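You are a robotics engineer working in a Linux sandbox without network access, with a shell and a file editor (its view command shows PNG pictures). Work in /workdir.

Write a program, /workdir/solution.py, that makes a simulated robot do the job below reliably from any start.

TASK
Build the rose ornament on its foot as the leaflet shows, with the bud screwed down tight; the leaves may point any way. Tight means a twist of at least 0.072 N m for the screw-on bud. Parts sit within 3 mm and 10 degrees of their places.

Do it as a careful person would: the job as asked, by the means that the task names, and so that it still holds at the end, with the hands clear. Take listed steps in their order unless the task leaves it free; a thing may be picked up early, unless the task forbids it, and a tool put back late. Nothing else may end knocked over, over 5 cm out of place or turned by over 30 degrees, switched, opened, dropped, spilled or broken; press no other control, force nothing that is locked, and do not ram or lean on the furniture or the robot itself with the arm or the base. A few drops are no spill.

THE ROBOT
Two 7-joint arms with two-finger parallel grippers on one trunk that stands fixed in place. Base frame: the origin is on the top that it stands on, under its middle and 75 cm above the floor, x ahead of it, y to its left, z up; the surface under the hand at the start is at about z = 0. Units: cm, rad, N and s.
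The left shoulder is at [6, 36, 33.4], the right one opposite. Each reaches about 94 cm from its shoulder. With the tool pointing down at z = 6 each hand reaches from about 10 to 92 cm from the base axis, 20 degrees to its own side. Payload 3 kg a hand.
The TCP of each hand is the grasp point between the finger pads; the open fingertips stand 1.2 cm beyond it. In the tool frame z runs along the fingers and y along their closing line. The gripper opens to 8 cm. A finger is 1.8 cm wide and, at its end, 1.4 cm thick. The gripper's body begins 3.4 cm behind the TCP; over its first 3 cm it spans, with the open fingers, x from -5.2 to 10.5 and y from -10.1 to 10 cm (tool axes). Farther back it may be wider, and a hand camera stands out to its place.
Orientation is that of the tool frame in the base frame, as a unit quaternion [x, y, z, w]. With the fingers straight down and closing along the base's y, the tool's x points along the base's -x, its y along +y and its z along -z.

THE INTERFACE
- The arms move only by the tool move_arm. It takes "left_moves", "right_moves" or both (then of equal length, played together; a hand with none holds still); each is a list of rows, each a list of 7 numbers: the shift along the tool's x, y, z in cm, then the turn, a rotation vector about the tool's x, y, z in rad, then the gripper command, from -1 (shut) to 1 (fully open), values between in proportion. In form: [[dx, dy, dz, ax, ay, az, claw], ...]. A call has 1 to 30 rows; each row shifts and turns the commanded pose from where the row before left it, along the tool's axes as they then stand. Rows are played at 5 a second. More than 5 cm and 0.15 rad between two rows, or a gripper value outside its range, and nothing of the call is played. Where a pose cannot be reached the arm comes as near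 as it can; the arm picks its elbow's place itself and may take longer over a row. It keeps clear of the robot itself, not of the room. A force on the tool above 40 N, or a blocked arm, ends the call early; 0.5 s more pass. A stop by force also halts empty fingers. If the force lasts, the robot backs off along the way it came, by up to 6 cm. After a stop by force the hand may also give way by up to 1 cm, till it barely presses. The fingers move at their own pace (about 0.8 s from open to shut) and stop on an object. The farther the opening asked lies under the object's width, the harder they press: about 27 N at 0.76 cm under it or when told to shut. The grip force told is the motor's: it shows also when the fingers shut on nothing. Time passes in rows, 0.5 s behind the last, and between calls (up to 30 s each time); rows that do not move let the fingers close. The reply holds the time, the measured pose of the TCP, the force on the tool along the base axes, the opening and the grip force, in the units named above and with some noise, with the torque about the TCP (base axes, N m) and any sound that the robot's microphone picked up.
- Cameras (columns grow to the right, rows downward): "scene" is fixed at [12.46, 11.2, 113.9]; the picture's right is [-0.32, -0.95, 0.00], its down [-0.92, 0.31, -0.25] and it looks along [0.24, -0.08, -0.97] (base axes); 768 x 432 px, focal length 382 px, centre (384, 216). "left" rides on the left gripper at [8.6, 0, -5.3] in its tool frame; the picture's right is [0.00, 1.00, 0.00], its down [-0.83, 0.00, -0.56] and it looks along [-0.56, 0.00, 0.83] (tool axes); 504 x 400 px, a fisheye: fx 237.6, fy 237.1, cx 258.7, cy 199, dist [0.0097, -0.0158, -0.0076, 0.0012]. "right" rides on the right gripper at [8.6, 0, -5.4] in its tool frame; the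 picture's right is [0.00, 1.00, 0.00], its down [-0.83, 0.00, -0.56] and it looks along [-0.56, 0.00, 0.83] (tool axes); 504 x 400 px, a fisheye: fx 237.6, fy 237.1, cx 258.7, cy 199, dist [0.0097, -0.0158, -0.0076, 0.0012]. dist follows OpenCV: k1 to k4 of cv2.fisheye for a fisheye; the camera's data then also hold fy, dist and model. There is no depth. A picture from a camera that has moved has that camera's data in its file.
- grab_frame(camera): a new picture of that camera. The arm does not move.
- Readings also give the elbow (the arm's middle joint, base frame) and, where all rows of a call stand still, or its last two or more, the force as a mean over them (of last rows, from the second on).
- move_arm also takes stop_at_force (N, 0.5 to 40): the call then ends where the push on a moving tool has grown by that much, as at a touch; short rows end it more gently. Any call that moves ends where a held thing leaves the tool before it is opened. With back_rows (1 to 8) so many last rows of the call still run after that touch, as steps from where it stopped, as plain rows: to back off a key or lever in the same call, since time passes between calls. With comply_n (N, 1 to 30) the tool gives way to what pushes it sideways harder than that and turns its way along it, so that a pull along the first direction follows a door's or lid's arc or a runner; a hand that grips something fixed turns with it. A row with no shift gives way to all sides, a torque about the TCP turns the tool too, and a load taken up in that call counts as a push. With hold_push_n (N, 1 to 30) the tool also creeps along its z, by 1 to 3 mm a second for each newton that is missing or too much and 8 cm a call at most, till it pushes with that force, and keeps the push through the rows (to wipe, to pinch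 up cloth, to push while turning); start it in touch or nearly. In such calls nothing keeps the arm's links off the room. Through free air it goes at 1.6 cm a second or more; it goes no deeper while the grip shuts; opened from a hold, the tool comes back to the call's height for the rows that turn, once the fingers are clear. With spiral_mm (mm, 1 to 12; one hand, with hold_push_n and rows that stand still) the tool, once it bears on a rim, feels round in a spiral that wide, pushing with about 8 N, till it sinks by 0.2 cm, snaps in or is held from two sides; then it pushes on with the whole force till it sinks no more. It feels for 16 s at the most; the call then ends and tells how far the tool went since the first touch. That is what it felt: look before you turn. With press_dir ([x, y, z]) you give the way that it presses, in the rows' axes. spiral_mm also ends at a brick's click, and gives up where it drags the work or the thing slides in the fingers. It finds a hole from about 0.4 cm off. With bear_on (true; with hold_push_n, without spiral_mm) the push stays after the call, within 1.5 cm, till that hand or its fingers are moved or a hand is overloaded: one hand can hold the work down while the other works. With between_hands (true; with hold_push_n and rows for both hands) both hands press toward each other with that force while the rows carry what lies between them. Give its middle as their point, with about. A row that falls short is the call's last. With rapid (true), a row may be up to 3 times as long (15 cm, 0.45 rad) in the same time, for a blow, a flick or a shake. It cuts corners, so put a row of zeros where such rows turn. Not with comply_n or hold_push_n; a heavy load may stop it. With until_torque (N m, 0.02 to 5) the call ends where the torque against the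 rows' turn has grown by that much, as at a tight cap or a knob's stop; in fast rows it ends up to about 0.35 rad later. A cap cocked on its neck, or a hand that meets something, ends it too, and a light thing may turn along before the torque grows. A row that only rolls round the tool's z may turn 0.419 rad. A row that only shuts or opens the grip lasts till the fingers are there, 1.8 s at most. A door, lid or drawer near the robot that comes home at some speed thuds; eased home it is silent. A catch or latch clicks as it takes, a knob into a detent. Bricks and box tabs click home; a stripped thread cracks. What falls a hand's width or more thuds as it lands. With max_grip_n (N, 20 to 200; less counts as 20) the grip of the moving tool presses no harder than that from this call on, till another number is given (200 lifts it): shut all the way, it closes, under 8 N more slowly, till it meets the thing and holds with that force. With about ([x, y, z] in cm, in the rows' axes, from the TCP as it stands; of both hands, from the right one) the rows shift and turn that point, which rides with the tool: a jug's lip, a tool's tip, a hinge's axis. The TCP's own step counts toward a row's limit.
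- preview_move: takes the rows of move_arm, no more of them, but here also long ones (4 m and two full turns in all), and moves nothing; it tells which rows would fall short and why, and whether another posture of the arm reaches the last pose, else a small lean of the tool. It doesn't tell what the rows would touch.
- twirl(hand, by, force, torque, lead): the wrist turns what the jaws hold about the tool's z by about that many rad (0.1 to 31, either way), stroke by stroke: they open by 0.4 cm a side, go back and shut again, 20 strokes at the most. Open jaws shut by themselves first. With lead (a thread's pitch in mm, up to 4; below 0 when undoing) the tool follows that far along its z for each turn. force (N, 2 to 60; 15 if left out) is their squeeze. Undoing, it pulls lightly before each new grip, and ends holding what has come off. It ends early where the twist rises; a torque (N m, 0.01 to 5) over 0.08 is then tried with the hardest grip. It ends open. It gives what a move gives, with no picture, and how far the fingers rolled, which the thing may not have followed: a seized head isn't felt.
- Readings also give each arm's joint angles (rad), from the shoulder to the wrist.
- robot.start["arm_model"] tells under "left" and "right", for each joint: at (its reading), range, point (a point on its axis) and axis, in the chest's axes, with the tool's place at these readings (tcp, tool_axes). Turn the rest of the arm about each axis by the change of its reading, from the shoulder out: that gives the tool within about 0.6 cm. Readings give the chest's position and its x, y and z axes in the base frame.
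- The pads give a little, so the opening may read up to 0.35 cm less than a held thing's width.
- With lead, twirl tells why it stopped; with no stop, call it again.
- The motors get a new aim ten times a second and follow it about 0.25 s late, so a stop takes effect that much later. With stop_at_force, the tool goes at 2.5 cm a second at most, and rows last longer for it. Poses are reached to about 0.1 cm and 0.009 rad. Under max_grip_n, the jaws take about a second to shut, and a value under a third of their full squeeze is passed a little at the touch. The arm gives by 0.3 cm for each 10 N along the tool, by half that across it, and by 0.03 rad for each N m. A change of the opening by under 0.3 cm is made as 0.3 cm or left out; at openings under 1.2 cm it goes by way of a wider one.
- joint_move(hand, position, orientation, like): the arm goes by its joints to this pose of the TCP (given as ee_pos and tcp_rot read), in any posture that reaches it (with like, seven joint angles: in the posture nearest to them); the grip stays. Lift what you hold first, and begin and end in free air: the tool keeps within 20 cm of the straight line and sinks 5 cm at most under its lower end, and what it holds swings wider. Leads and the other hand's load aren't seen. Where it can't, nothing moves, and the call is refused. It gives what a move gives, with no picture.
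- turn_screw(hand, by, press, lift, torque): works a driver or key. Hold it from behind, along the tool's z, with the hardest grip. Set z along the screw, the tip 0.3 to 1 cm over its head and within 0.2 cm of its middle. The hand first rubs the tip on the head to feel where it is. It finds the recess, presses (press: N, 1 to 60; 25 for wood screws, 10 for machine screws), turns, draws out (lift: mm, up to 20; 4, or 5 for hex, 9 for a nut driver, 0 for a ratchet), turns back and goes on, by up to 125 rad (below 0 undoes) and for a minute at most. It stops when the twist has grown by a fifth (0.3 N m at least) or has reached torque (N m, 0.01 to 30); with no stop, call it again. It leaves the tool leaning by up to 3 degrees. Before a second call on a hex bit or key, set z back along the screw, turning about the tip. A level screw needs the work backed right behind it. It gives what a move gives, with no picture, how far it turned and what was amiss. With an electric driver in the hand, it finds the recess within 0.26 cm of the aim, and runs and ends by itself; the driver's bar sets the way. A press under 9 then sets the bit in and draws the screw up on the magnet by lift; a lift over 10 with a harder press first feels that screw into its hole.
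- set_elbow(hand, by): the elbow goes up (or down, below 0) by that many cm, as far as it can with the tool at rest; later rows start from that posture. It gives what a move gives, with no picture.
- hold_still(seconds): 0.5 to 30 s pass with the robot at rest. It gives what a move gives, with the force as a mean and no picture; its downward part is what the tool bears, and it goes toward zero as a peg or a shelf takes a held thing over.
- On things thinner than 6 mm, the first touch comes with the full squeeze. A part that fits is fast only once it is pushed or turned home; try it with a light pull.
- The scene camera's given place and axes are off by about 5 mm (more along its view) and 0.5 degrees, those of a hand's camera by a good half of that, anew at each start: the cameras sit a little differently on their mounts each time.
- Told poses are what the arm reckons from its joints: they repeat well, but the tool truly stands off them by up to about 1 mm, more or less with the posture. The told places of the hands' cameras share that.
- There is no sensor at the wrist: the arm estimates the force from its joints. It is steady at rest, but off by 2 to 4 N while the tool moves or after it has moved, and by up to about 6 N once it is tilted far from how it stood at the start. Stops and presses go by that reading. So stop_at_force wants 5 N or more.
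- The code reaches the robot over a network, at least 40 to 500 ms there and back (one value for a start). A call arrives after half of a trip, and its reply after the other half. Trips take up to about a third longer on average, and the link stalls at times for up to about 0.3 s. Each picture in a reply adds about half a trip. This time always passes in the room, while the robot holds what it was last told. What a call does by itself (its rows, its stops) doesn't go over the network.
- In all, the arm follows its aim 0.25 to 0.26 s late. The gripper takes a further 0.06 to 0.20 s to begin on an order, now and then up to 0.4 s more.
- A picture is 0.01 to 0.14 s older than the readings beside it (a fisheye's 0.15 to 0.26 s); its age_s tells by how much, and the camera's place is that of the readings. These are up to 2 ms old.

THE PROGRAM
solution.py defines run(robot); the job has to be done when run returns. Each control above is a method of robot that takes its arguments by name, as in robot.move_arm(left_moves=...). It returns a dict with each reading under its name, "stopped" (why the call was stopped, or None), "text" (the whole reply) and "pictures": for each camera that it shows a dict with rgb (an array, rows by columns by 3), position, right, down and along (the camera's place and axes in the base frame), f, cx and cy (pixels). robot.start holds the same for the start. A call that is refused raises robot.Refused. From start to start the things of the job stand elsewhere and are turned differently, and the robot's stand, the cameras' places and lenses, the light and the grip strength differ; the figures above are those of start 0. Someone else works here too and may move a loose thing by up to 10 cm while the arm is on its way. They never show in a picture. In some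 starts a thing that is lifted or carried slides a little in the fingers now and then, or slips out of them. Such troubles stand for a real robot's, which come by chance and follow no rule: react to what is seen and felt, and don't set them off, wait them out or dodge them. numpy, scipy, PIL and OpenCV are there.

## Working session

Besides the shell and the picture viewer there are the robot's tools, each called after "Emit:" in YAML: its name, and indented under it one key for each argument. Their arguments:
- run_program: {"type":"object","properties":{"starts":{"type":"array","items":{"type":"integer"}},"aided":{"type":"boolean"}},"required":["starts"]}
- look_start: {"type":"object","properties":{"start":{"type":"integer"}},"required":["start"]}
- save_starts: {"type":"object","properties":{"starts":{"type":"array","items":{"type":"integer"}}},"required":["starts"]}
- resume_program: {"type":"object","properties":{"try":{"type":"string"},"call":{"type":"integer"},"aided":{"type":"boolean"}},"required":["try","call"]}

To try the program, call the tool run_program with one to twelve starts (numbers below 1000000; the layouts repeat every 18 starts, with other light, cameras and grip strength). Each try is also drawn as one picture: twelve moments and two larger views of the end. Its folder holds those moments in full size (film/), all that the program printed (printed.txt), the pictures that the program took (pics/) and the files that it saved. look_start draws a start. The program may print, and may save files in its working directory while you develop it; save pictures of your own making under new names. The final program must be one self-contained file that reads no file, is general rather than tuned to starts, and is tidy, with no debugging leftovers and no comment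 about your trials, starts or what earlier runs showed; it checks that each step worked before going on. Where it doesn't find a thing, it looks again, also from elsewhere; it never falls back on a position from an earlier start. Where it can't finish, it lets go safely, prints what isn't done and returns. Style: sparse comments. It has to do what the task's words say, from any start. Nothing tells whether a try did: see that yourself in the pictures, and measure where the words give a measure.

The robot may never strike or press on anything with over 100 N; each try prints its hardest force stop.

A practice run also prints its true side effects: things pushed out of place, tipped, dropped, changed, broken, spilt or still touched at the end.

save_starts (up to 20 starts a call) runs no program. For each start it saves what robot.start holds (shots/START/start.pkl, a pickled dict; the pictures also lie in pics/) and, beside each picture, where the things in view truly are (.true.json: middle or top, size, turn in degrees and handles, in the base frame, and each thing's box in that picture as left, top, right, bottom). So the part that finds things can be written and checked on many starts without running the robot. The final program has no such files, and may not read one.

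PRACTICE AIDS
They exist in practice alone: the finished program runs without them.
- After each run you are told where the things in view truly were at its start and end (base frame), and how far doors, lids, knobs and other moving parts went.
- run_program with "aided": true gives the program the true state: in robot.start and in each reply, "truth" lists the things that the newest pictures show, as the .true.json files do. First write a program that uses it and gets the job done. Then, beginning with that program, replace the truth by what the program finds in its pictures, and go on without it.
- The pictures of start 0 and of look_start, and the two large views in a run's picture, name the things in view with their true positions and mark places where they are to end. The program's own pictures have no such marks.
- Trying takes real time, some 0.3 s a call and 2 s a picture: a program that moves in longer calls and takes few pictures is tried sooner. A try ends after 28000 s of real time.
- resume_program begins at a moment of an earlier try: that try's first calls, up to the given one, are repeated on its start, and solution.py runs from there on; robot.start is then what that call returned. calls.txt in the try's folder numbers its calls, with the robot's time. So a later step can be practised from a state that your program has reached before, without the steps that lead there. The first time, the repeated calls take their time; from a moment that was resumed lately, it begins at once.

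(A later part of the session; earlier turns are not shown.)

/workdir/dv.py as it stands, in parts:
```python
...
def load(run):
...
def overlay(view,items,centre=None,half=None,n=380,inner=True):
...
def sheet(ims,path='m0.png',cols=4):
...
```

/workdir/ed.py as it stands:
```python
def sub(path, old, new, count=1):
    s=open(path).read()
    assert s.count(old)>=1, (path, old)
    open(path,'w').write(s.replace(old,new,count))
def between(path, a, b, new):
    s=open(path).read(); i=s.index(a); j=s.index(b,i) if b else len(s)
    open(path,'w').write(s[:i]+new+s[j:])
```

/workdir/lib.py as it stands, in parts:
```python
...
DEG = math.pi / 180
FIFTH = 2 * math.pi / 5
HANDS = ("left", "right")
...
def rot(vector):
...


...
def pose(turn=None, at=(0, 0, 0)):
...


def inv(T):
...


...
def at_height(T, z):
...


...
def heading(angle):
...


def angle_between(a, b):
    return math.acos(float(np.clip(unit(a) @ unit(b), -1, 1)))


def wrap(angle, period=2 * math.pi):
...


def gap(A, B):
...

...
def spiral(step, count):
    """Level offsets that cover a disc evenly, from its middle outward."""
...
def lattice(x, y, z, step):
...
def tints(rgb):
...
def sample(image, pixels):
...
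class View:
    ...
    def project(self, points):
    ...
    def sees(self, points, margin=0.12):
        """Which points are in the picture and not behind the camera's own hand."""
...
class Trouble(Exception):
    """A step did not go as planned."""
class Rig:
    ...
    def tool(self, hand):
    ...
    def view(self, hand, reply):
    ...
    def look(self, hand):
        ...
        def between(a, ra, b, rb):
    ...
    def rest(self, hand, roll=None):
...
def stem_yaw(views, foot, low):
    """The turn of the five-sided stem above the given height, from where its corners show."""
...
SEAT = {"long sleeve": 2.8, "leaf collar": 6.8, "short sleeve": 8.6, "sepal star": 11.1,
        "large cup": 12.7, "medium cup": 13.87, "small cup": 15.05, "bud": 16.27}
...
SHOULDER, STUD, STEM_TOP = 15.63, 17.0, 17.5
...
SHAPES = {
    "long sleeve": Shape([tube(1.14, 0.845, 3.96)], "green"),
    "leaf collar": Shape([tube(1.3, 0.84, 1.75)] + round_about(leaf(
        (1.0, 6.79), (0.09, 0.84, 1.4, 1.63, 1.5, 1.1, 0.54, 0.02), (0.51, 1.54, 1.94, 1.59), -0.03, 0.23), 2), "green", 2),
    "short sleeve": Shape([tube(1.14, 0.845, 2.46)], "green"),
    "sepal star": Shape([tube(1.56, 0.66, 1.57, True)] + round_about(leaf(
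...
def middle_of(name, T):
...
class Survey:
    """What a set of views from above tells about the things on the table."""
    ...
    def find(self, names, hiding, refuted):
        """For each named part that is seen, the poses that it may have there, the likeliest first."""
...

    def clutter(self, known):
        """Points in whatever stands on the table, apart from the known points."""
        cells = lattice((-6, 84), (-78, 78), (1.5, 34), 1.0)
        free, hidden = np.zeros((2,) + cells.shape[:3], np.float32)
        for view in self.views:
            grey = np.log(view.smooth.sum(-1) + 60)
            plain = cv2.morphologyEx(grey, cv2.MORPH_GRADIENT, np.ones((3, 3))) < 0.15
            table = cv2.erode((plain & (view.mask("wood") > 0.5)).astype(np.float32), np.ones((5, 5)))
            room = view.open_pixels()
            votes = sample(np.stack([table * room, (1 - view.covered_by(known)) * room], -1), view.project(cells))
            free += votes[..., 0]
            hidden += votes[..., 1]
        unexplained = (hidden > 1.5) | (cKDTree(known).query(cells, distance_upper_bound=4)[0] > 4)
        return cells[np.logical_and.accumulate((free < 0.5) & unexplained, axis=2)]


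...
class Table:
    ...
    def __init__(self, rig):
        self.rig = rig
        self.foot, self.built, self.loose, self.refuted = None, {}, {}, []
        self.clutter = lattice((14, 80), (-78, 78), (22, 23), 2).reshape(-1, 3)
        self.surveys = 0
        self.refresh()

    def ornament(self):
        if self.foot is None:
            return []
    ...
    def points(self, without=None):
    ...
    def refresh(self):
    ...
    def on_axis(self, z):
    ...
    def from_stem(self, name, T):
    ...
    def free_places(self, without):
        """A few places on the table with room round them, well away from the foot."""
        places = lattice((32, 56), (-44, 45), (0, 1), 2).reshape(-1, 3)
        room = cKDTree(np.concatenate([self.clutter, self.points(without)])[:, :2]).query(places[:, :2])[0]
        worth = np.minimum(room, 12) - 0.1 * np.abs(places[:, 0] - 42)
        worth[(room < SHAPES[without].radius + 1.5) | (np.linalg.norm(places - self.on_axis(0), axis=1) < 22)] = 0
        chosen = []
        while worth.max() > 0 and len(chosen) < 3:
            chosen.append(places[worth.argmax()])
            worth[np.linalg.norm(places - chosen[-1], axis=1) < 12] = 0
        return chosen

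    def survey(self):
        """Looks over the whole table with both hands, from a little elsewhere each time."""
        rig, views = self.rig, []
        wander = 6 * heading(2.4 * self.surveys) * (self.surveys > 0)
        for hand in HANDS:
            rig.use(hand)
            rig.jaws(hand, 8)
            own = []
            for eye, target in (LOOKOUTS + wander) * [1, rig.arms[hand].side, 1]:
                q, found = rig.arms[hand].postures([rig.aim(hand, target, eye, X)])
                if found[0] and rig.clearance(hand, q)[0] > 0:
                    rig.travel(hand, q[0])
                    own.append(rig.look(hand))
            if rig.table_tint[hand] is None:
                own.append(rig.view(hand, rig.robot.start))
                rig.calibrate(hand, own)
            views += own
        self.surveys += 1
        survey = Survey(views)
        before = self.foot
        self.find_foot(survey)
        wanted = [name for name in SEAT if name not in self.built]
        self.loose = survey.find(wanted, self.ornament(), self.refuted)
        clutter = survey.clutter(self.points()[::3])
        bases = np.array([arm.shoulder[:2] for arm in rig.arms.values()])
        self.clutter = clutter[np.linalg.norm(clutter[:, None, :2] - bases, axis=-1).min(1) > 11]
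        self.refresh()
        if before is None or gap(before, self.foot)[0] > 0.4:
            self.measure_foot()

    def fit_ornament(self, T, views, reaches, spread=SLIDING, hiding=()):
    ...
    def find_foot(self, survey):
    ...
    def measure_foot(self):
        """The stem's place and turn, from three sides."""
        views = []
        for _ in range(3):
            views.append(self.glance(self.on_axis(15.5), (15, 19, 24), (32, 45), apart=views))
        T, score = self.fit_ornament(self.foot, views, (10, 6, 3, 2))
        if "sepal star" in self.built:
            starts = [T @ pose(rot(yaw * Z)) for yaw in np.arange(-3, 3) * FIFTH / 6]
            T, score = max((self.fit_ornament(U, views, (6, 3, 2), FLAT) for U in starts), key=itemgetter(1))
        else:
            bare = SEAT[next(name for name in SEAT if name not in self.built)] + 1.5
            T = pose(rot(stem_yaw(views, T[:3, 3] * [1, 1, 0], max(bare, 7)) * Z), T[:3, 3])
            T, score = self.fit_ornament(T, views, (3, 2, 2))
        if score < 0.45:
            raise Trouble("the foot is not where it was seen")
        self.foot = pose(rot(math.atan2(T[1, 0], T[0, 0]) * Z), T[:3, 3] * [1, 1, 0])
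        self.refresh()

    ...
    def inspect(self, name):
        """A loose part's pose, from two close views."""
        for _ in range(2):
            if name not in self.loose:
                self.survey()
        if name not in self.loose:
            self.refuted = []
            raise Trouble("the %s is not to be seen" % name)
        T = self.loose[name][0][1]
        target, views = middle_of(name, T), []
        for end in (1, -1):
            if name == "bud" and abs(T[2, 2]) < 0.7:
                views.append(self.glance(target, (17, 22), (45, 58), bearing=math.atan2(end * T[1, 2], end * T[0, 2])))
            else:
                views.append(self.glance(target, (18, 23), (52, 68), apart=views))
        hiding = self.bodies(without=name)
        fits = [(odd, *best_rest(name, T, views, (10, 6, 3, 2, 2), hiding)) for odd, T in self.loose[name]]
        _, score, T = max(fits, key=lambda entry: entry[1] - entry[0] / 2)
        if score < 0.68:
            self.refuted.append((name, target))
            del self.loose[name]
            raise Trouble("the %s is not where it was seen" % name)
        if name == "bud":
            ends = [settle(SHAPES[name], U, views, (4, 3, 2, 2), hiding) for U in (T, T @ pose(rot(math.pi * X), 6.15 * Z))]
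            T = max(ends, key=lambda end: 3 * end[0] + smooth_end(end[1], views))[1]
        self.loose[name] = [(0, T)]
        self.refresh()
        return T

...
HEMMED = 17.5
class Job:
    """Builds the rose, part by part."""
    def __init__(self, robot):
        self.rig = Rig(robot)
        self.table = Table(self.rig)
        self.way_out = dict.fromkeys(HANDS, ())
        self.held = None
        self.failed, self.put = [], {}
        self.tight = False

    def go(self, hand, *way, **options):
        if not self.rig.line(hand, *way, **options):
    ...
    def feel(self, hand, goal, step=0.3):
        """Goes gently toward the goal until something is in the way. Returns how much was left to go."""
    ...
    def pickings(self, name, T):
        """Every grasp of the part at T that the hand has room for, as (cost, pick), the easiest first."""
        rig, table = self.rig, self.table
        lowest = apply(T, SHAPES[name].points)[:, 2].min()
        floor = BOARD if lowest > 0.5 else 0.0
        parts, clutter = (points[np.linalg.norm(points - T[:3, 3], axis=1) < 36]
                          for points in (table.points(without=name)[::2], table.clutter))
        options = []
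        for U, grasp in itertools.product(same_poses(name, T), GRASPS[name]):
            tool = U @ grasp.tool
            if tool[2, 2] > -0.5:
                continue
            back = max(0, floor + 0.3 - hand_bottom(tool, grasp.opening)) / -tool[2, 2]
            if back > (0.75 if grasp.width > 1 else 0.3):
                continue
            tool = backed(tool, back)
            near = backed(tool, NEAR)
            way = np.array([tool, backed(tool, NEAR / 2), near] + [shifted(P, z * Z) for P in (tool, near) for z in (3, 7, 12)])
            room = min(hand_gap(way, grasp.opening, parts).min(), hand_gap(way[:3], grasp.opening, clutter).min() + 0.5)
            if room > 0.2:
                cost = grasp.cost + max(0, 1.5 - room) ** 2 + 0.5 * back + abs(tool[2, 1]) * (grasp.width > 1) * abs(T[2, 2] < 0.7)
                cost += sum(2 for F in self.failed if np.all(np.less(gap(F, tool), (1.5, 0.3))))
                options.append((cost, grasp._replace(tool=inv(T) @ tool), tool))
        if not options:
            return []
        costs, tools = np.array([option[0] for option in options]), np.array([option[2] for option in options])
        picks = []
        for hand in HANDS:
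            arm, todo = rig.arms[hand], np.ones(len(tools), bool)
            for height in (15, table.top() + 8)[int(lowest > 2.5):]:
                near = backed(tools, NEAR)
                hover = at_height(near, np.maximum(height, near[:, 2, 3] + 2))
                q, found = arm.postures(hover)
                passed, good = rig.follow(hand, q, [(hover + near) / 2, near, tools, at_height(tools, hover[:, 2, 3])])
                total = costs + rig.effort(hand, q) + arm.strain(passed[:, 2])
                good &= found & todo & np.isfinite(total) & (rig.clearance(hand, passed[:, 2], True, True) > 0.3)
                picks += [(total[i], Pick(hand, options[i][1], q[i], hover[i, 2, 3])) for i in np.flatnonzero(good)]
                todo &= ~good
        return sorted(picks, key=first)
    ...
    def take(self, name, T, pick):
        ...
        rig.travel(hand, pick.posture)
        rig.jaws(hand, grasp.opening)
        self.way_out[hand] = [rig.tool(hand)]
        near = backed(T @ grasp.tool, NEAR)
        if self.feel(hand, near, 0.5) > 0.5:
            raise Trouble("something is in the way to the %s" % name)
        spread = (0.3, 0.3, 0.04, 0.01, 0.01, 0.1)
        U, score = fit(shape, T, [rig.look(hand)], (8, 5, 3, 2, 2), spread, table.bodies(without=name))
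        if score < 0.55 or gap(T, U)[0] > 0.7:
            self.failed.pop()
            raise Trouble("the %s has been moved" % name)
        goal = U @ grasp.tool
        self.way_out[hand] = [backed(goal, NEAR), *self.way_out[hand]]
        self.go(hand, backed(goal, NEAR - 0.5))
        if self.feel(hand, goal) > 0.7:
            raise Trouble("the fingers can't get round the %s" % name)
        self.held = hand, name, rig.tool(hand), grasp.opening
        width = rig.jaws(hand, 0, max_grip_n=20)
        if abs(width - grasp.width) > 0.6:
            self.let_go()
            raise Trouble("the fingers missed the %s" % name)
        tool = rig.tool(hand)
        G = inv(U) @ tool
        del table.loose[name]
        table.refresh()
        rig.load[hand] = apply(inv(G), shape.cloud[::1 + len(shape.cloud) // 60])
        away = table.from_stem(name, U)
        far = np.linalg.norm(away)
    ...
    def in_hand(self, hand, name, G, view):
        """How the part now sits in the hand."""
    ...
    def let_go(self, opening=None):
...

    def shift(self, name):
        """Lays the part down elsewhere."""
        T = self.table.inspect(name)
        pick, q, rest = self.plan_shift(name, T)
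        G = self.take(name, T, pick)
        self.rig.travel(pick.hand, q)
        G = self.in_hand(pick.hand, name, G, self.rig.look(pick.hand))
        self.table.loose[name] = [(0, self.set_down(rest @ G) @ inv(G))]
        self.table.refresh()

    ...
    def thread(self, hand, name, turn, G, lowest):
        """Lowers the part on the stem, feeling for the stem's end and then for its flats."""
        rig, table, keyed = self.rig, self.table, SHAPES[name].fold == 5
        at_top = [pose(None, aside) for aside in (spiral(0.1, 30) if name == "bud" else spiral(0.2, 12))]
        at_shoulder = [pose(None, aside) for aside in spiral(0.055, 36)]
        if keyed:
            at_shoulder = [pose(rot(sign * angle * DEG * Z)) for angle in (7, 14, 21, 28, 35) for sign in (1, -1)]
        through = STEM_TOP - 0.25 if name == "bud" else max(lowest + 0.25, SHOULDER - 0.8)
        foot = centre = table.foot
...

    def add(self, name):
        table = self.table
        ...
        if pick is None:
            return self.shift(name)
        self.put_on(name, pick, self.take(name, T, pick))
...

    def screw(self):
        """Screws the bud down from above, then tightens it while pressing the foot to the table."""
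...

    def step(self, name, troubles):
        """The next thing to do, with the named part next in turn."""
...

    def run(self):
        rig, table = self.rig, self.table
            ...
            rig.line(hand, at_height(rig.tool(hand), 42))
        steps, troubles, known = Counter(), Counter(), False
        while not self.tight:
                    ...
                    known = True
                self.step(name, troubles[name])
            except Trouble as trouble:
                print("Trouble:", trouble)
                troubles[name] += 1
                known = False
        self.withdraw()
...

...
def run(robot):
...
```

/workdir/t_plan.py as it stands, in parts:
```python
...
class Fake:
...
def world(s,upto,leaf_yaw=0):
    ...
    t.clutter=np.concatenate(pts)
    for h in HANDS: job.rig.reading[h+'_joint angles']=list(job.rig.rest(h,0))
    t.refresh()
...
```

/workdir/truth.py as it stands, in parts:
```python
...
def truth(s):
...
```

View /workdir/start0/pics/000_scene.png

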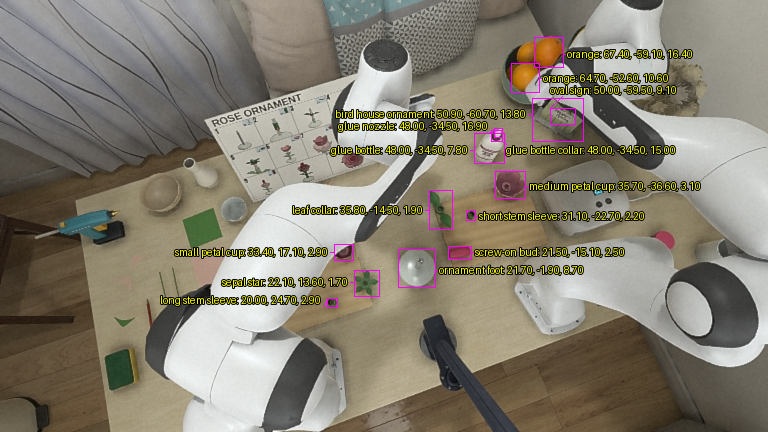

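```bash
cd /workdir && cat > t8.py <<'EOF'
from dv import *
def rough(views):
    places = lattice((20, 68), (-58, 59), (0.4, 0.5), 1.0)[:, :, 0]
    flat = places.reshape(-1, 3)
    seen = np.ma.masked_array([sample(tints(view.rgb) - view.table_tint, view.project(flat)) for view in views])
    seen[~np.array([view.sees(flat, 0.5) for view in views])] = np.ma.masked
    tint = np.ma.median(seen, 0).filled(9).reshape(places.shape[:2] + (2,))
    return ndimage.morphological_gradient(tint, (3, 3, 1)).max(-1), tint
ims=[]
for r in ('020_start36','020_start52','018_start0'):
    V,F=load(r); g,t=rough([d['view'] for d in V[:8]])
    a=np.clip(g/0.16,0,1)*255; b=(g>0.06)*255.; c=(g>0.08)*255.
    ims.append(np.hstack([cv2.resize(x[::-1,::-1].astype(np.uint8),None,fx=3,fy=3,interpolation=0) for x in (a,b,c)]))
Image.fromarray(np.vstack(ims)).save('m0.png')
EOF
python3 t8.py
```

```text
(no output)
```

View /workdir/m0.png

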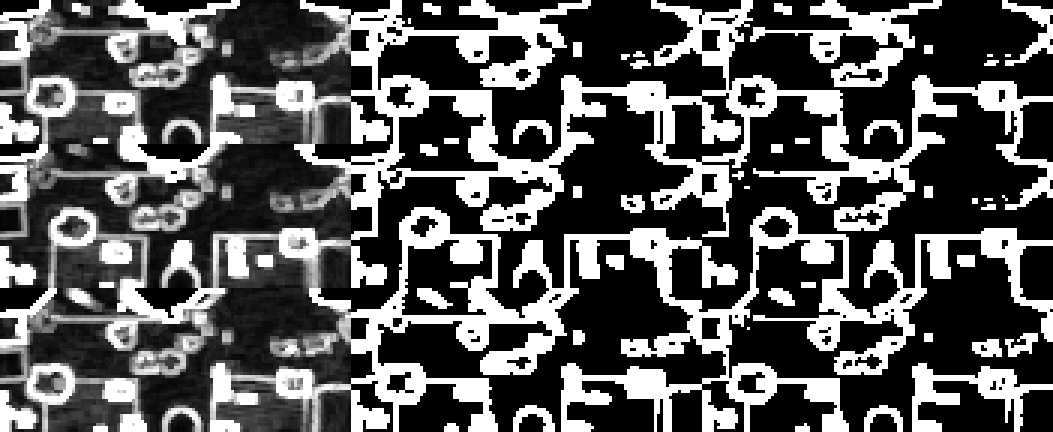

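```bash
cd /workdir && cat > e1.py <<'EOF'
from ed import *
sub('src/h_survey.py', '''    def clutter(self, known):''', '''    def uneven(self):
        """Places where the table's top is not plain: the edges of boards, and whatever lies there."""
        places = lattice((20, 68), (-58, 59), (0.4, 0.5), 1.0)[:, :, 0]
        flat = places.reshape(-1, 3)
        seen = np.ma.masked_array([sample(tints(view.rgb) - view.table_tint, view.project(flat)) for view in self.views])
        seen[~np.array([view.sees(flat, 0.5) for view in self.views])] = np.ma.masked
        tint = np.ma.median(seen, 0).filled(9).reshape(places.shape[:2] + (2,))
        return places[(ndimage.morphological_gradient(tint, (3, 3, 1)).max(-1) > 0.06) | (tint[..., 0] > 8)]

    def clutter(self, known):''')
sub('src/j_table.py', '''        self.surveys = 0
''', '''        self.uneven, self.surveys = None, 0
''')
between('src/j_table.py', '''        worth = np.minimum(room, 12)''', '''        chosen = []''', '''        plain = cKDTree(self.uneven[:, :2]).query(places[:, :2])[0]
        worth = np.minimum(room, 14) + 2 * np.minimum(plain, 6) - 0.1 * np.abs(places[:, 0] - 42)
        cramped = (room < SHAPES[without].radius + 1.5) | (plain < 3.5)
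        worth[cramped | (np.linalg.norm(places - self.on_axis(0), axis=1) < 22)] = 0
''')
sub('src/j_table.py', '''        before = self.foot
        self.find_foot(survey)''', '''        self.find_foot(survey)''')
sub('src/j_table.py', '''        self.refresh()
        if before is None or gap(before, self.foot)[0] > 0.4:
            self.measure_foot()
''', '''        self.uneven = survey.uneven()
        self.refresh()
        self.measure_foot()
''')
sub('src/j_table.py', '''            T = pose(rot(stem_yaw(views, T[:3, 3] * [1, 1, 0], max(bare, 7)) * Z), T[:3, 3])
            T, score = self.fit_ornament(T, views, (3, 2, 2))
''', '''            turn = wrap(stem_yaw(views, T[:3, 3] * [1, 1, 0], max(bare, 7)) - yaw_of(T), FIFTH)
            T, score = self.fit_ornament(T @ pose(rot(turn * Z)), views, (3, 2, 2))
''')
sub('src/j_table.py', 'rot(math.atan2(T[1, 0], T[0, 0]) * Z)', 'rot(yaw_of(T) * Z)')
sub('src/a_geo.py', '''def angle_between(''', '''def yaw_of(T):
    return math.atan2(T[1, 0], T[0, 0])


def angle_between(''')
# inspect: a guess that can't be looked at is dropped too
sub('src/j_table.py', '''        target, views = middle_of(name, T), []
        for end in (1, -1):
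''', '''        target, views = middle_of(name, T), []
        self.refuted.append((name, target))
        for end in (1, -1):
''')
sub('src/j_table.py', '''            self.refuted.append((name, target))
            del self.loose[name]
            raise Trouble("the %s is not where it was seen" % name)
''', '''            del self.loose[name]
            raise Trouble("the %s is not where it was seen" % name)
        self.refuted.pop()
''')
between('src/k_job.py', '''        rig, table, keyed = self.rig, self.table, SHAPES[name].fold == 5''', '''    def add(self, name):''', '''        rig, table = self.rig, self.table
        at_top = [pose(None, aside) for aside in (spiral(0.1, 30) if name == "bud" else spiral(0.2, 12))]
        at_shoulder = [pose(None, aside) for aside in spiral(0.055, 36)]
        if SHAPES[name].fold == 5:
            at_shoulder = [pose(None, aside) for aside in spiral(0.1, 20)]
            at_shoulder[8:8] = [pose(rot(sign * angle * DEG * Z)) for angle in (7, 14, 21, 28, 35) for sign in (1, -1)]
        through = STEM_TOP - 0.25 if name == "bud" else max(lowest + 0.25, SHOULDER - 0.8)
        foot = centre = table.foot
        start, deepest = STEM_TOP + 0.4, (np.inf, foot)
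        while True:
            self.go(hand, at_height(foot @ turn, start) @ G, step=0.5)
            self.feel(hand, at_height(foot @ turn, lowest) @ G, 0.25)
            reached = (rig.tool(hand) @ inv(G))[2, 3]
            if reached < through:
                table.foot = foot
                return
            on_top = reached > STEM_TOP - 0.25
            if not on_top and start > STEM_TOP:
                centre, start = foot, SHOULDER + 0.9
            deepest = min(deepest, (reached, pose(centre[:3, :3], foot[:3, 3])), key=first)
            tries = at_top if on_top else at_shoulder
            if not tries:
                raise Trouble("the %s does not go on the stem" % name)
            change = tries.pop(0)
            foot = (centre if change[:3, 3].any() else deepest[1]) @ change
            self.go(hand, at_height(rig.tool(hand) @ inv(G), max(start, reached + 0.3)) @ G, step=0.5)
            G = self.in_hand(hand, name, G, rig.look(hand))

''')
sub('src/k_job.py', 'if score < 0.55 or gap(T, U)[0] > 0.7:', 'if score < 0.5 or gap(T, U)[0] > 0.7:')
sub('src/k_job.py', '''        if abs(width - grasp.width) > 0.6:
            self.let_go()''', '''        if rig.reading["stopped"] or abs(width - grasp.width) > 0.6:
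            self.let_go()''')
sub('src/k_job.py', '''                cost = grasp.cost + max(0, 1.5 - room) ** 2 + 0.5 * back + abs(tool[2, 1]) * (grasp.width > 1) * abs(T[2, 2] < 0.7)
''', '''                cost = grasp.cost + max(0, 1.5 - room) ** 2 + 0.1 * max(0, 3 - room) ** 2 + 0.5 * back
                cost += abs(tool[2, 1]) * (grasp.width > 1) * (abs(T[2, 2]) < 0.7)
''')
sub('src/k_job.py', '''    def shift(self, name):
        """Lays the part down elsewhere."""
        T = self.table.inspect(name)
''', '''    def shift(self, name, T):
        """Lays the part down elsewhere."""
''')
sub('src/k_job.py', 'return self.shift(name)', 'return self.shift(name, T)')
between('src/k_job.py', '''    def step(self, name, troubles):''', '''    def run(self):''', '''    def step(self, name):
        """The next thing to do, with the named part next in turn."""
        bud = self.table.loose.get("bud")
        hemmed = bud and np.linalg.norm(self.table.from_stem("bud", bud[0][1])) < HEMMED
        if name is None:
            self.screw()
        elif name != "bud" and hemmed and self.early_shifts < 3:
            self.early_shifts += 1
            self.shift("bud", self.table.inspect("bud"))
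        else:
            self.add(name)

''')
sub('src/k_job.py', 'steps, troubles, known = Counter(), Counter(), False', 'steps, known = Counter(), False')
sub('src/k_job.py', 'self.step(name, troubles[name])', 'self.step(name)')
sub('src/k_job.py', '''                troubles[name] += 1
''', '')
sub('src/k_job.py', '''        self.tight = False

''', '''        self.early_shifts, self.tight = 0, False

''')
EOF
python3 e1.py && ./mk.sh && cat lib.py x_dev.py > solution.py && python3 -c "import solution"
```

```text
(no output)
```

Emit:
run_program:
  starts: [54,57]
  aided: true

```text
start 54: the program ran to its end; ended at 1532 s after 1049 calls; force stops 0; side effects: none; picture: runs/023_start54/film.png
truly, at the start (base frame, cm): ornament foot middle [21.7, -1.9, 8.7], turned 71.0 degrees; long stem sleeve middle [20.1, 24.6, 2.9], turned -90.0 degrees; leaf collar middle [35.8, -14.5, 1.9], turned 7.0 degrees; short stem sleeve middle [31.0, -22.7, 2.2], turned -177.0 degrees; sepal star middle [22.1, 13.6, 1.7], turned -12.0 degrees; large petal cup middle [35.8, 38.7, 3.2], turned -127.0 degrees; medium petal cup middle [35.7, -36.6, 3.1], turned -112.0 degrees; small petal cup middle [33.4, 17.1, 2.9], turned -123.0 degrees; screw-on bud middle [21.5, -15.2, 2.5], turned 1.0 degrees; glue nozzle middle [48.0, -34.5, 16.9], turned to 120.0 degrees (shut 0.0, open 120.0); glue bottle collar middle [48.0, -34.5, 15.0], turned -128.0 degrees; bird house ornament middle [50.9, -60.7, 13.8], turned -144.0 degrees; oval sign middle [50.0, -59.5, 9.1], turned -144.0 degrees; orange middle [67.4, -59.1, 16.4], turned -90.0 degrees; orange middle [64.6, -52.6, 10.6], turned -41.0 degrees; leaflet middle [66.8, 18.0, 13.3], turned -90.0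 degrees
truly, at the end (base frame, cm): ornament foot middle [21.6, -1.9, 8.7], turned 71.0 degrees; long stem sleeve middle [21.6, -1.8, 4.8], turned -56.0 degrees; leaf collar middle [21.6, -1.8, 7.8], turned 58.0 degrees; short stem sleeve middle [21.6, -1.8, 9.8], turned 177.0 degrees; sepal star middle [22.0, -2.0, 11.9], turned 70.0 degrees; large petal cup middle [21.5, -1.8, 14.9], turned 69.0 degrees; medium petal cup middle [21.8, -1.9, 16.1], turned 67.0 degrees; small petal cup middle [21.7, -2.0, 17.1], turned 139.0 degrees; screw-on bud middle [21.5, -15.1, 2.5], turned 1.0 degrees; glue nozzle middle [48.0, -34.5, 16.9], turned to 120.0 degrees (shut 0.0, open 120.0); glue bottle collar middle [48.0, -34.5, 15.0], turned -128.0 degrees
truly, parts that move: glue nozzle turns from 0 (shut) to 120 (open) degrees: 120 at the start, 120 to 120 on the way, 120 at the end; thirty second key slides from 0 (shut) to 2 (open) mm: -0 at the start, -0 to -0 on the way, -0 at the end; sixty second key slides from 0 (shut) to 2 (open) mm: -0 at the start, -0 to -0 on the way, -0 at the end

start 57: the program ran to its end; ended at 2743 s after 1628 calls; force stops 0; side effects: none; picture: runs/023_start57/film.png
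truly, at the start (base frame, cm): ornament foot middle [21.9, 1.0, 8.7], turned -95.0 degrees; long stem sleeve middle [35.6, 28.8, 2.9], turned 136.0 degrees; leaf collar middle [36.4, -11.0, 1.4], turned 20.0 degrees; short stem sleeve middle [27.4, -29.4, 2.2], turned -84.0 degrees; sepal star middle [22.5, 18.9, 1.7], turned -80.0 degrees; large petal cup middle [25.5, 39.5, 3.2], turned 7.0 degrees; medium petal cup middle [38.6, -29.1, 2.6], turned 86.0 degrees; small petal cup middle [31.9, 17.8, 2.9], turned 67.0 degrees; screw-on bud middle [19.0, -27.6, 2.5], turned -14.0 degrees; glue nozzle middle [48.0, -34.5, 16.9], turned to 120.0 degrees (shut 0.0, open 120.0); glue bottle collar middle [48.0, -34.5, 15.0], turned -128.0 degrees; glue bottle middle [48.0, -34.5, 7.8], turned -128.0 degrees; parts board middle [26.2, -28.5, 0.5], turned -90.0 degrees; narrow three-petal cone middle [42.9, 1.4, 2.7], its own corners [[40.3, 4.3, 0.2], [41.7, -2.4, 0.2], [45.4, -1.4, 0.2], [46.0, 4.1, 0.1]], 67% lying open; bird house ornament middle [50.9, -60.7, 13.8], turned -144.0 degrees; wide two-petal cone middle [49.6, -3.6, 1.1], its own corners [[46.6, -2.8, 2.3], [48.6, -6.3, 0.1], [49.7, -7.0, 1.5], [51.4, -2.1, 0.4]], 47% lying open
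truly, at the end (base frame, cm): ornament foot middle [22.7, 1.7, 8.7], turned -93.0 degrees; long stem sleeve middle [22.7, 1.7, 4.8], turned 145.0 degrees; leaf collar middle [22.7, 1.7, 7.8], turned 25.0 degrees; short stem sleeve middle [22.7, 1.6, 9.8], turned 43.0 degrees; sepal star middle [22.6, 1.3, 11.9], turned -18.0 degrees; large petal cup middle [22.5, 1.6, 14.9], turned 121.0 degrees; medium petal cup middle [22.6, 1.8, 16.1], turned -165.0 degrees; small petal cup middle [22.6, 1.6, 17.1], turned 51.0 degrees; screw-on bud middle [19.0, -27.6, 2.5], turned -14.0 degrees; glue nozzle middle [48.0, -34.5, 16.9], turned to 120.0 degrees (shut 0.0, open 120.0); glue bottle collar middle [48.0, -34.5, 15.0], turned -128.0 degrees
truly, parts that move: glue nozzle turns from 0 (shut) to 120 (open) degrees: 120 at the start, 120 to 120 on the way, 120 at the end; thirty second key slides from 0 (shut) to 2 (open) mm: -0 at the start, -0 to -0 on the way, -0 at the end; sixty second key slides from 0 (shut) to 2 (open) mm: -0 at the start, -0 to -0 on the way, -0 at the end
```

```bash
cd /workdir; for r in 023_start54 023_start57; do echo == $r; grep -a "^Trouble\|^add\|^shift\|^screw\|^take\|^Not\|^The\|Error\|  ->" runs/$r/log.txt | cut -c1-130; done
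```

```text
== 023_start54
Trouble: the bud is not where it was seen
add ['long sleeve']  t=0 call 98 cpu 17
take long sleeve: right kind (3.0, -25) hover 15 q [ 1.22  0.6   0.    1.67  0.4   1.17 -2.43]
add ['leaf collar']  t=0 call 128 cpu 19
take leaf collar: right kind (1.5, 0) hover 15 q [ 0.63 -0.17  0.    2.83 -0.05  0.49 -2.59]
add ['short sleeve']  t=0 call 158 cpu 22
take short sleeve: left kind (2.0, 0) hover 15 q [ 1.16  0.49  0.    1.88  0.02  0.77 -0.18]
Trouble: the short sleeve has been moved
add ['short sleeve']  t=0 call 215 cpu 30
take short sleeve: right kind (1.9, 50) hover 15 q [ 0.74  0.29 -0.    2.22 -0.23  1.47 -0.17]
add ['sepal star']  t=0 call 247 cpu 33
take sepal star: right kind (-1, 0) hover 15 q [ 1.25  0.21 -0.    2.32 -0.02  0.6   0.22]
add ['large cup']  t=0 call 276 cpu 35
take large cup: right kind (1, 0) hover 15 q [ 1.12  0.63  0.07  1.88 -0.06  0.1  -1.57]
add ['medium cup']  t=0 call 312 cpu 37
take medium cup: left kind (1, 0) hover 15 q [1.13 0.66 0.01 1.7  0.38 0.49 0.74]
Trouble: no clear way for the left arm
add ['medium cup']  t=0 call 373 cpu 48
take medium cup: left kind (1, -18) hover 15 q [ 1.29  0.63 -0.15  1.84 -0.19  0.2   1.34]
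Trouble: no clear way for the left arm
add ['medium cup']  t=0 call 431 cpu 56
take medium cup: left kind (-1, 18) hover 15 q [ 1.21  0.63 -0.07  1.83 -0.34  0.21 -1.69]
add ['small cup']  t=0 call 469 cpu 59
take small cup: left kind (1, 0) hover 15 q [ 0.48 -0.21 -0.    2.85  0.25  0.59 -0.67]
add ['bud']  t=0 call 500 cpu 62
Trouble: the bud is not to be seen
add ['bud']  t=0 call 624 cpu 79
shift ['bud']  t=0 call 636 cpu 80
Trouble: there is no way to grip the bud
add ['bud']  t=0 call 664 cpu 84
shift ['bud']  t=0 call 676 cpu 85
Trouble: there is no way to grip the bud
add ['bud']  t=0 call 718 cpu 91
shift ['bud']  t=0 call 729 cpu 92
Trouble: there is no way to grip the bud
add ['bud']  t=0 call 770 cpu 98
shift ['bud']  t=0 call 781 cpu 99
Trouble: there is no way to grip the bud
add ['bud']  t=0 call 823 cpu 105
shift ['bud']  t=0 call 834 cpu 106
Trouble: there is no way to grip the bud
add ['bud']  t=0 call 880 cpu 113
shift ['bud']  t=0 call 892 cpu 114
Trouble: there is no way to grip the bud
add ['bud']  t=0 call 925 cpu 120
shift ['bud']  t=0 call 936 cpu 121
Trouble: there is no way to grip the bud
add ['bud']  t=0 call 982 cpu 127
shift ['bud']  t=0 call 993 cpu 128
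Trouble: there is no way to grip the bud
add ['bud']  t=0 call 1035 cpu 134
shift ['bud']  t=0 call 1047 cpu 136
Trouble: there is no way to grip the bud
Not done: the bud is not on the stem, the bud is not tight.
== 023_start57
add ['long sleeve']  t=0 call 43 cpu 10
Trouble: the long sleeve is not where it was seen
add ['long sleeve']  t=0 call 97 cpu 19
take long sleeve: right kind (3.0, 25) hover 15 q [1.04 1.01 0.   0.94 0.3  1.51 0.7 ]
Trouble: the long sleeve has been moved
add ['long sleeve']  t=0 call 154 cpu 30
take long sleeve: left kind (2.9, 50) hover 15 q [ 0.3   0.11 -0.    2.51 -0.4   1.35 -0.26]
add ['leaf collar']  t=0 call 194 cpu 33
take leaf collar: left kind (1, -1) hover 15 q [ 0.94  0.41 -0.    1.98 -0.07  0.95 -1.75]
Trouble: the leaf collar is not in its place
add ['leaf collar']  t=0 call 284 cpu 47
add ['short sleeve']  t=0 call 289 cpu 47
take short sleeve: left kind (2.0, 0) hover 25 q [ 1.25  0.49  0.    1.59  0.    1.04 -2.03]
add ['sepal star']  t=0 call 326 cpu 49
take sepal star: right kind (1, 0) hover 15 q [ 1.27  0.32  0.    2.16 -0.    0.66 -1.73]
add ['large cup']  t=0 call 359 cpu 51
Trouble: the right arm can't go there: it found no way there; nothing moved
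add ['large cup']  t=0 call 407 cpu 58
Trouble: the large cup is not to be seen
add ['large cup']  t=0 call 528 cpu 78
Trouble: the right arm can't go there: it found no way there; nothing moved
add ['large cup']  t=0 call 570 cpu 85
Trouble: the large cup is not to be seen
add ['large cup']  t=0 call 702 cpu 107
Trouble: the right arm can't go there: it found no way there; nothing moved
add ['large cup']  t=0 call 749 cpu 115
Trouble: the large cup is not to be seen
add ['large cup']  t=0 call 869 cpu 135
Trouble: the right arm can't go there: it found no way there; nothing moved
add ['large cup']  t=0 call 918 cpu 143
Trouble: the large cup is not to be seen
add ['large cup']  t=0 call 1050 cpu 169
take large cup: right kind (-1, 0) hover 15 q [ 1.14  0.72  0.01  1.55  0.74  0.79 -0.1 ]
add ['medium cup']  t=0 call 1087 cpu 173
take medium cup: left kind (-1, 0) hover 15 q [ 1.08  0.54  0.03  1.86  0.22  0.53 -1.32]
add ['small cup']  t=0 call 1128 cpu 175
take small cup: left kind (1, 0) hover 15 q [ 0.5  -0.18 -0.    2.8   0.21  0.69 -1.03]
add ['bud']  t=0 call 1166 cpu 180
shift ['bud']  t=0 call 1173 cpu 181
Trouble: there is no way to grip the bud
add ['bud']  t=0 call 1215 cpu 188
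shift ['bud']  t=0 call 1225 cpu 189
Trouble: there is no way to grip the bud
add ['bud']  t=0 call 1254 cpu 195
shift ['bud']  t=0 call 1264 cpu 196
Trouble: there is no way to grip the bud
add ['bud']  t=0 call 1306 cpu 203
shift ['bud']  t=0 call 1316 cpu 204
Trouble: there is no way to grip the bud
add ['bud']  t=0 call 1354 cpu 211
shift ['bud']  t=0 call 1364 cpu 212
Trouble: there is no way to grip the bud
add ['bud']  t=0 call 1410 cpu 218
shift ['bud']  t=0 call 1420 cpu 219
Trouble: there is no way to grip the bud
add ['bud']  t=0 call 1465 cpu 225
shift ['bud']  t=0 call 1475 cpu 226
Trouble: there is no way to grip the bud
add ['bud']  t=0 call 1508 cpu 232
shift ['bud']  t=0 call 1518 cpu 233
Trouble: there is no way to grip the bud
add ['bud']  t=0 call 1564 cpu 240
shift ['bud']  t=0 call 1574 cpu 241
Trouble: there is no way to grip the bud
add ['bud']  t=0 call 1615 cpu 247
shift ['bud']  t=0 call 1625 cpu 248
Trouble: there is no way to grip the bud
Not done: the bud is not on the stem, the bud is not tight.
```

```bash
cd /workdir && head -40 runs/023_start54/log.txt | cut -c1-170; grep -a "bud" runs/023_start57/log.txt | head -14 | cut -c1-170
```

```text
recover []  t=3 call 2 cpu 0
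survey []  t=3 call 2 cpu 0
   fit#0 fit_ornament<find_foot foot v[5, 4, 0, 1] 0.78 moved 0.25/0.0 err [-0.13  0.05 -0.  ] tilt 0/0 dyaw -17
   fit#1 fit_ornament<measure_foot foot v[8, 9, 10] 0.65 moved 0.03/0.0 err [-0.12  0.09  0.  ] tilt 0/0 dyaw -17
   fit#2 fit_ornament<measure_foot foot v[8, 9, 10] 0.66 moved 0.01/0.0 err [-0.13  0.09  0.  ] tilt 0/0 dyaw -3
   fit#3 best_rest<inspect bud v[11, 12] 0.66 moved 0.23/4.4 err [-0.01  0.16 -0.22] tilt 91/89
Trouble: the bud is not where it was seen
recover []  t=0 call 53 cpu 9
survey []  t=0 call 53 cpu 9
   fit#4 fit_ornament<find_foot foot v[17, 13, 18, 14] 0.81 moved 0.00/0.0 err [-0.12  0.09 -0.  ] tilt 0/0 dyaw -3
   fit#5 fit_ornament<find_foot foot v[17, 13, 18, 14] 0.81 moved 0.21/0.0 err [-0.12  0.09 -0.  ] tilt 0/0 dyaw -3
   fit#6 fit_ornament<measure_foot foot v[21, 22, 23] 0.63 moved 0.03/0.0 err [-0.13  0.12  0.  ] tilt 0/0 dyaw -3
   fit#7 fit_ornament<measure_foot foot v[21, 22, 23] 0.65 moved 0.03/0.0 err [-0.12  0.15  0.  ] tilt 0/0 dyaw 1
add ['long sleeve']  t=0 call 98 cpu 17
   fit#8 best_rest<inspect long sleeve v[24, 25] 0.85 moved 0.19/2.4 err [-0.07  0.08  0.12] tilt 2/0
take long sleeve: right kind (3.0, -25) hover 15 q [ 1.22  0.6   0.    1.67  0.4   1.17 -2.43]
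   fit#9 take<add long sleeve v[26] 0.70 moved 0.09/0.1 err [-0.16  0.1   0.12] tilt 2/0
  call 113 move_arm play<jaws<take<add [19.9  24.62  4.06] F[0.2, 0.4, 0.2] M[-0.19, 0.25, 0.05] w2.17  []
   fit#10 in_hand<take long sleeve v[27] 0.80 moved 0.06/0.3 err [-0.14  0.05  0.08] tilt 2/2
   fit#11 in_hand<take long sleeve v[27] 0.92 moved 0.08/2.5 err [-0.18  0.05  0.07] tilt 2/2
   fit#12 in_hand<put_on long sleeve v[28] 0.91 moved 0.01/0.1 err [-0.22 -0.07  0.07] tilt 0/2
   fit#13 in_hand<put_on long sleeve v[28] 0.92 moved 0.03/0.2 err [-0.2  -0.06  0.07] tilt 0/2
   fit#14 fit_ornament<track_foot foot v[28] 0.88 moved 0.30/0.0 err [-0.33 -0.06 -0.  ] tilt 0/0 dyaw 1
thread ['right', 'long sleeve']  t=172 call 121 cpu 19
   fit#15 fit_ornament<track_foot foot v[29] 0.85 moved 0.37/0.0 err [-0.36 -0.22  0.  ] tilt 0/0 dyaw 1
   fit#16 on_stem<add long sleeve v[29] 0.87 moved 0.07/2.4 err [-0.19 -0.13  0.04] tilt 0/0
add ['leaf collar']  t=0 call 128 cpu 19
   fit#17 best_rest<inspect leaf collar v[30, 31] 0.82 moved 0.12/1.4 err [-0.15  0.05  0.11] tilt 1/0
take leaf collar: right kind (1.5, 0) hover 15 q [ 0.63 -0.17  0.    2.83 -0.05  0.49 -2.59]
   fit#18 take<add leaf collar v[32] 0.89 moved 0.09/0.0 err [-0.22  0.01  0.1 ] tilt 1/0
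  call 143 move_arm play<jaws<take<add [ 35.56 -14.5    2.51] F[0.9, 0.4, 0.6] M[-0.12, 0.26, 0.1] w2.44  []
   fit#19 in_hand<take leaf collar v[33] 0.91 moved 0.06/0.3 err [-0.17 -0.01  0.04] tilt 1/0
   fit#20 in_hand<take leaf collar v[33] 0.92 moved 0.09/1.2 err [-0.18  0.01  0.04] tilt 0/0
   fit#21 in_hand<put_on leaf collar v[34] 0.93 moved 0.05/0.4 err [-0.18 -0.01  0.06] tilt 0/1
   fit#22 in_hand<put_on leaf collar v[34] 0.93 moved 0.06/1.0 err [-0.18  0.    0.07] tilt 1/1
   fit#23 fit_ornament<track_foot foot v[34] 0.91 moved 0.10/0.0 err [-0.35 -0.03 -0.  ] tilt 0/0 dyaw 1
thread ['right', 'leaf collar']  t=220 call 151 cpu 21
   fit#24 fit_ornament<track_foot foot v[35] 0.86 moved 0.10/0.0 err [-0.32 -0.12  0.  ] tilt 0/0 dyaw 1
   fit#25 on_stem<add leaf collar v[35] 0.84 moved 0.07/0.3 err [-0.23 -0.14  0.05] tilt 0/0
   fit#26 on_stem<add leaf collar v[35] 0.27 moved 0.21/3.3 err [-0.21 -0.15 -0.22] tilt 0/0
add ['bud']  t=0 call 1166 cpu 180
   fit#381 best_rest<inspect bud v[252, 253] 0.87 moved 0.15/5.6 err [-0.1  -0.15 -0.12] tilt 93/89
   fit#382 inspect<add bud v[252, 253] 0.87 moved 0.03/2.2 err [-0.1  -0.13 -0.1 ] tilt 94/89
   fit#383 inspect<add bud v[252, 253] 0.83 moved 0.20/7.4 err [-0.11 -0.18 -0.37] tilt 90/89
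shift ['bud']  t=0 call 1173 cpu 181
plan_shift ['bud']  t=0 call 1173 cpu 181
Trouble: there is no way to grip the bud
add ['bud']  t=0 call 1215 cpu 188
   fit#395 best_rest<inspect bud v[264, 265] 0.86 moved 0.06/10.8 err [-0.11 -0.22 -0.17] tilt 93/89
   fit#396 inspect<add bud v[264, 265] 0.87 moved 0.01/5.2 err [-0.11 -0.23 -0.18] tilt 93/89
   fit#397 inspect<add bud v[264, 265] 0.83 moved 0.35/6.2 err [-0.12 -0.38 -0.55] tilt 91/89
shift ['bud']  t=0 call 1225 cpu 189
plan_shift ['bud']  t=0 call 1225 cpu 189
Trouble: there is no way to grip the bud
```

```bash
cd /workdir && python3 dv.py 023_start54 3 && cp m0.png m1.png && python3 dv.py 023_start57 381 && python3 -c "
from PIL import Image
import numpy as np
Image.fromarray(np.hstack([np.array(Image.open(f)) for f in ('m1.png','m0.png')])).save('m0.png')"
```

```text
(no output)
```

View /workdir/m0.png

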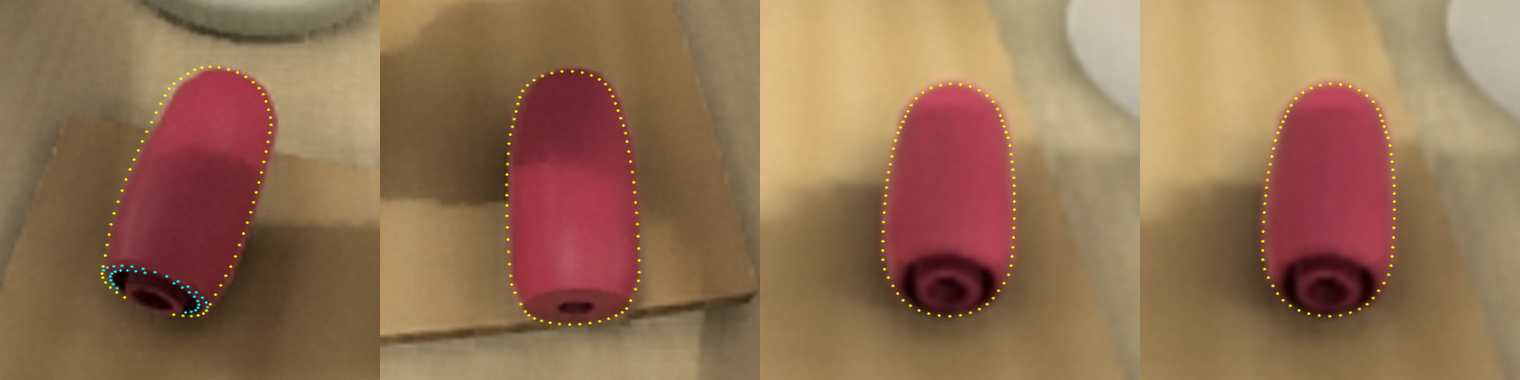

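```bash
cd /workdir && cat > rb.py <<'EOF'
from dv import *
from t_plan import Fake
def rebuild(run, layout, k):
    """State of the job after survey number k of that run (parts built as the fits tell)."""
    V,F=load(run)
    job=Job(Fake(layout)); t=job.table
    idx=[i for i,d in enumerate(V) if d['who'].startswith('survey')]
    groups=np.split(idx,np.flatnonzero(np.diff(idx)>1)+1)
    g=groups[k]; g=g[-8:]
    last=g[-1]
    foot=None
    for who,name,T,ids,sc in F:
        if ids and max(ids)<=last+3 and min(ids)>=0:
            if name=='foot' and 'measure' in who: foot=T
    t.foot=pose(rot(yaw_of(foot)*Z),foot[:3,3]*[1,1,0])
    best={}
    for who,name,T,ids,sc in F:
        if ids and max(ids)<=last and who.startswith('on_stem') and sc>best.get(name,0.6):
            best[name]=sc; t.built[name]=at_height(inv(t.foot)@T,SEAT[name])
    s=Survey([V[i]['view'] for i in g])
    t.loose=s.find([n for n in SEAT if n not in t.built],t.ornament(),[])
    c=s.clutter(t.points()[::3]); bases=np.array([a.shoulder[:2] for a in job.rig.arms.values()])
    t.clutter=c[np.linalg.norm(c[:,None,:2]-bases,axis=-1).min(1)>11]; t.uneven=s.uneven()
    for h in HANDS: job.rig.reading[h+'_joint angles']=list(job.rig.rest(h,0))
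    t.refresh()
    return job,V,F,len(groups)
def topmap(job,path='m0.png',extra=()):
    t=job.table; im=np.full((90*6,160*6,3),255,np.uint8)
    def px(p): return (int((80-p[1])*6),int((84-p[0])*6))
    for p in t.uneven: cv2.circle(im,px(p),2,(220,220,160),-1)
    for p in t.clutter[np.argsort(t.clutter[:,2])]: cv2.circle(im,px(p),3,(int(200-p[2]*6),)*3,-1)
    for p in t.points(): cv2.circle(im,px(p),1,(255,0,0),-1)
    for p in extra: cv2.circle(im,px(p),6,(0,0,255),2)
    Image.fromarray(im).save(path)
EOF
cat > t9.py <<'EOF'
from rb import *
job,V,F,n=rebuild('023_start57',3,-2); t=job.table
print(n,list(t.built),list(t.loose))
B=F[382][2]; t.loose['bud']=[(0,B)]; t.refresh()
print(B)
P=job.pickings('bud',B); print(len(P),[(round(c,2),p.hand,p.grasp.kind) for c,p in P][:20])
print(t.free_places('bud')); topmap(job,extra=t.free_places('bud'))
EOF
python3 t9.py
```

```text
29 ['long sleeve', 'leaf collar', 'short sleeve', 'sepal star', 'large cup', 'medium cup', 'small cup'] ['bud']
[[  0.97   0.1   -0.21  19.55]
 [ -0.2   -0.08  -0.98 -24.66]
 [ -0.11   0.99  -0.06   2.6 ]
 [  0.     0.     0.     1.  ]]
0 []
[array([44., 32.,  0.], dtype=float32), array([32., 26.,  0.], dtype=float32), array([32., 38.,  0.], dtype=float32)]
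```

View /workdir/m0.png

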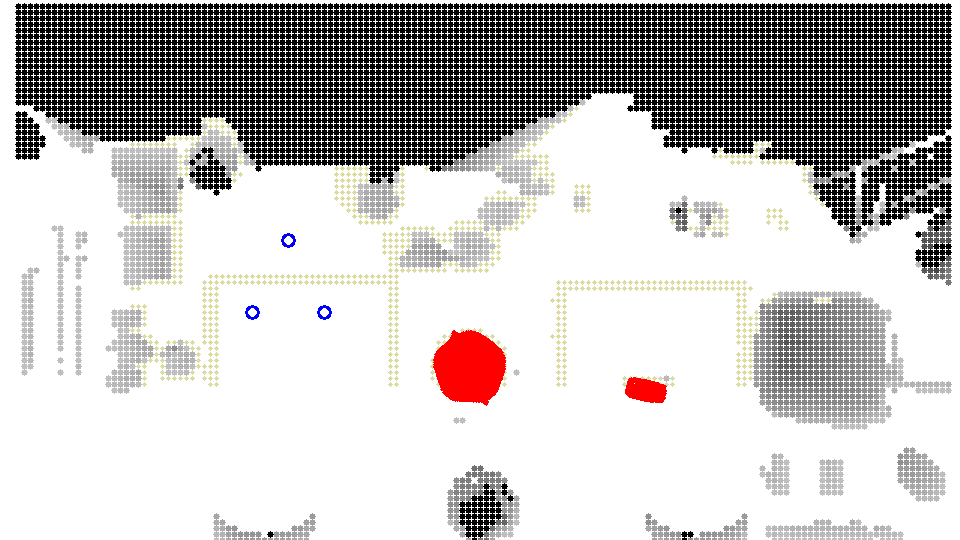

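```bash
cd /workdir && cat > t10.py <<'EOF'
from rb import *
from truth import truth
print({k:v for k,v in truth(3)['glue bottle'].items() if k in('centre','size','foot_top_z')} if 'glue bottle' in truth(3) else list(truth(3)))
for run,lay in (('023_start57',3),('023_start54',0),('020_start52',16),('020_start36',0)):
    V,F=load(run)
    idx=[i for i,d in enumerate(V) if d['who'].startswith('survey')]
    groups=np.split(idx,np.flatnonzero(np.diff(idx)>1)+1)
    for g in groups[:3]:
        s=Survey([V[i]['view'] for i in g[-8:]])
        c=s.clutter(np.array([[20.,0,0]]))
        tree=cKDTree(c)
        out=[]
        for z,r in ((3,2.7),(7,2.7),(11,2.7),(15,1.2),(18,0.4)):
            p=np.array([[48,-34.5,z]])+r*np.array([heading(a) for a in np.arange(0,6.2,.5)])
            out.append(tree.query(p)[0].max())
        print(run,np.round(out,1))
V,F=load('023_start57')
sheet([overlay(V[i]['view'],[],np.array([48,-34.5,8]),12) for i in (4,5,6,7)])
EOF
python3 t10.py
```

```text
{'centre': [48.0, -34.5, 7.8], 'size': [6.1, 4.1, 15.5], 'foot_top_z': [0.0, 15.5]}
023_start57 [1.7 2.5 3.1 1.8 1. ]
023_start57 [1.2 1.6 2.  0.9 0.8]
023_start57 [1.8 2.5 3.1 1.8 1. ]
023_start54 [1.1 2.6 3.1 1.8 1. ]
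023_start54 [1.1 1.6 2.  0.9 0.8]
023_start54 [1.8 2.5 2.8 1.6 1. ]
020_start52 [1.8 2.6 2.8 1.6 1. ]
020_start52 [1.1 1.5 2.2 0.9 0.8]
020_start52 [1.5 2.4 2.4 1.  0.8]
020_start36 [1.4 2.9 3.6 2.3 1.6]
020_start36 [1.4 1.5 2.  0.9 0.8]
020_start36 [1.5 2.5 2.8 1.6 1. ]
```

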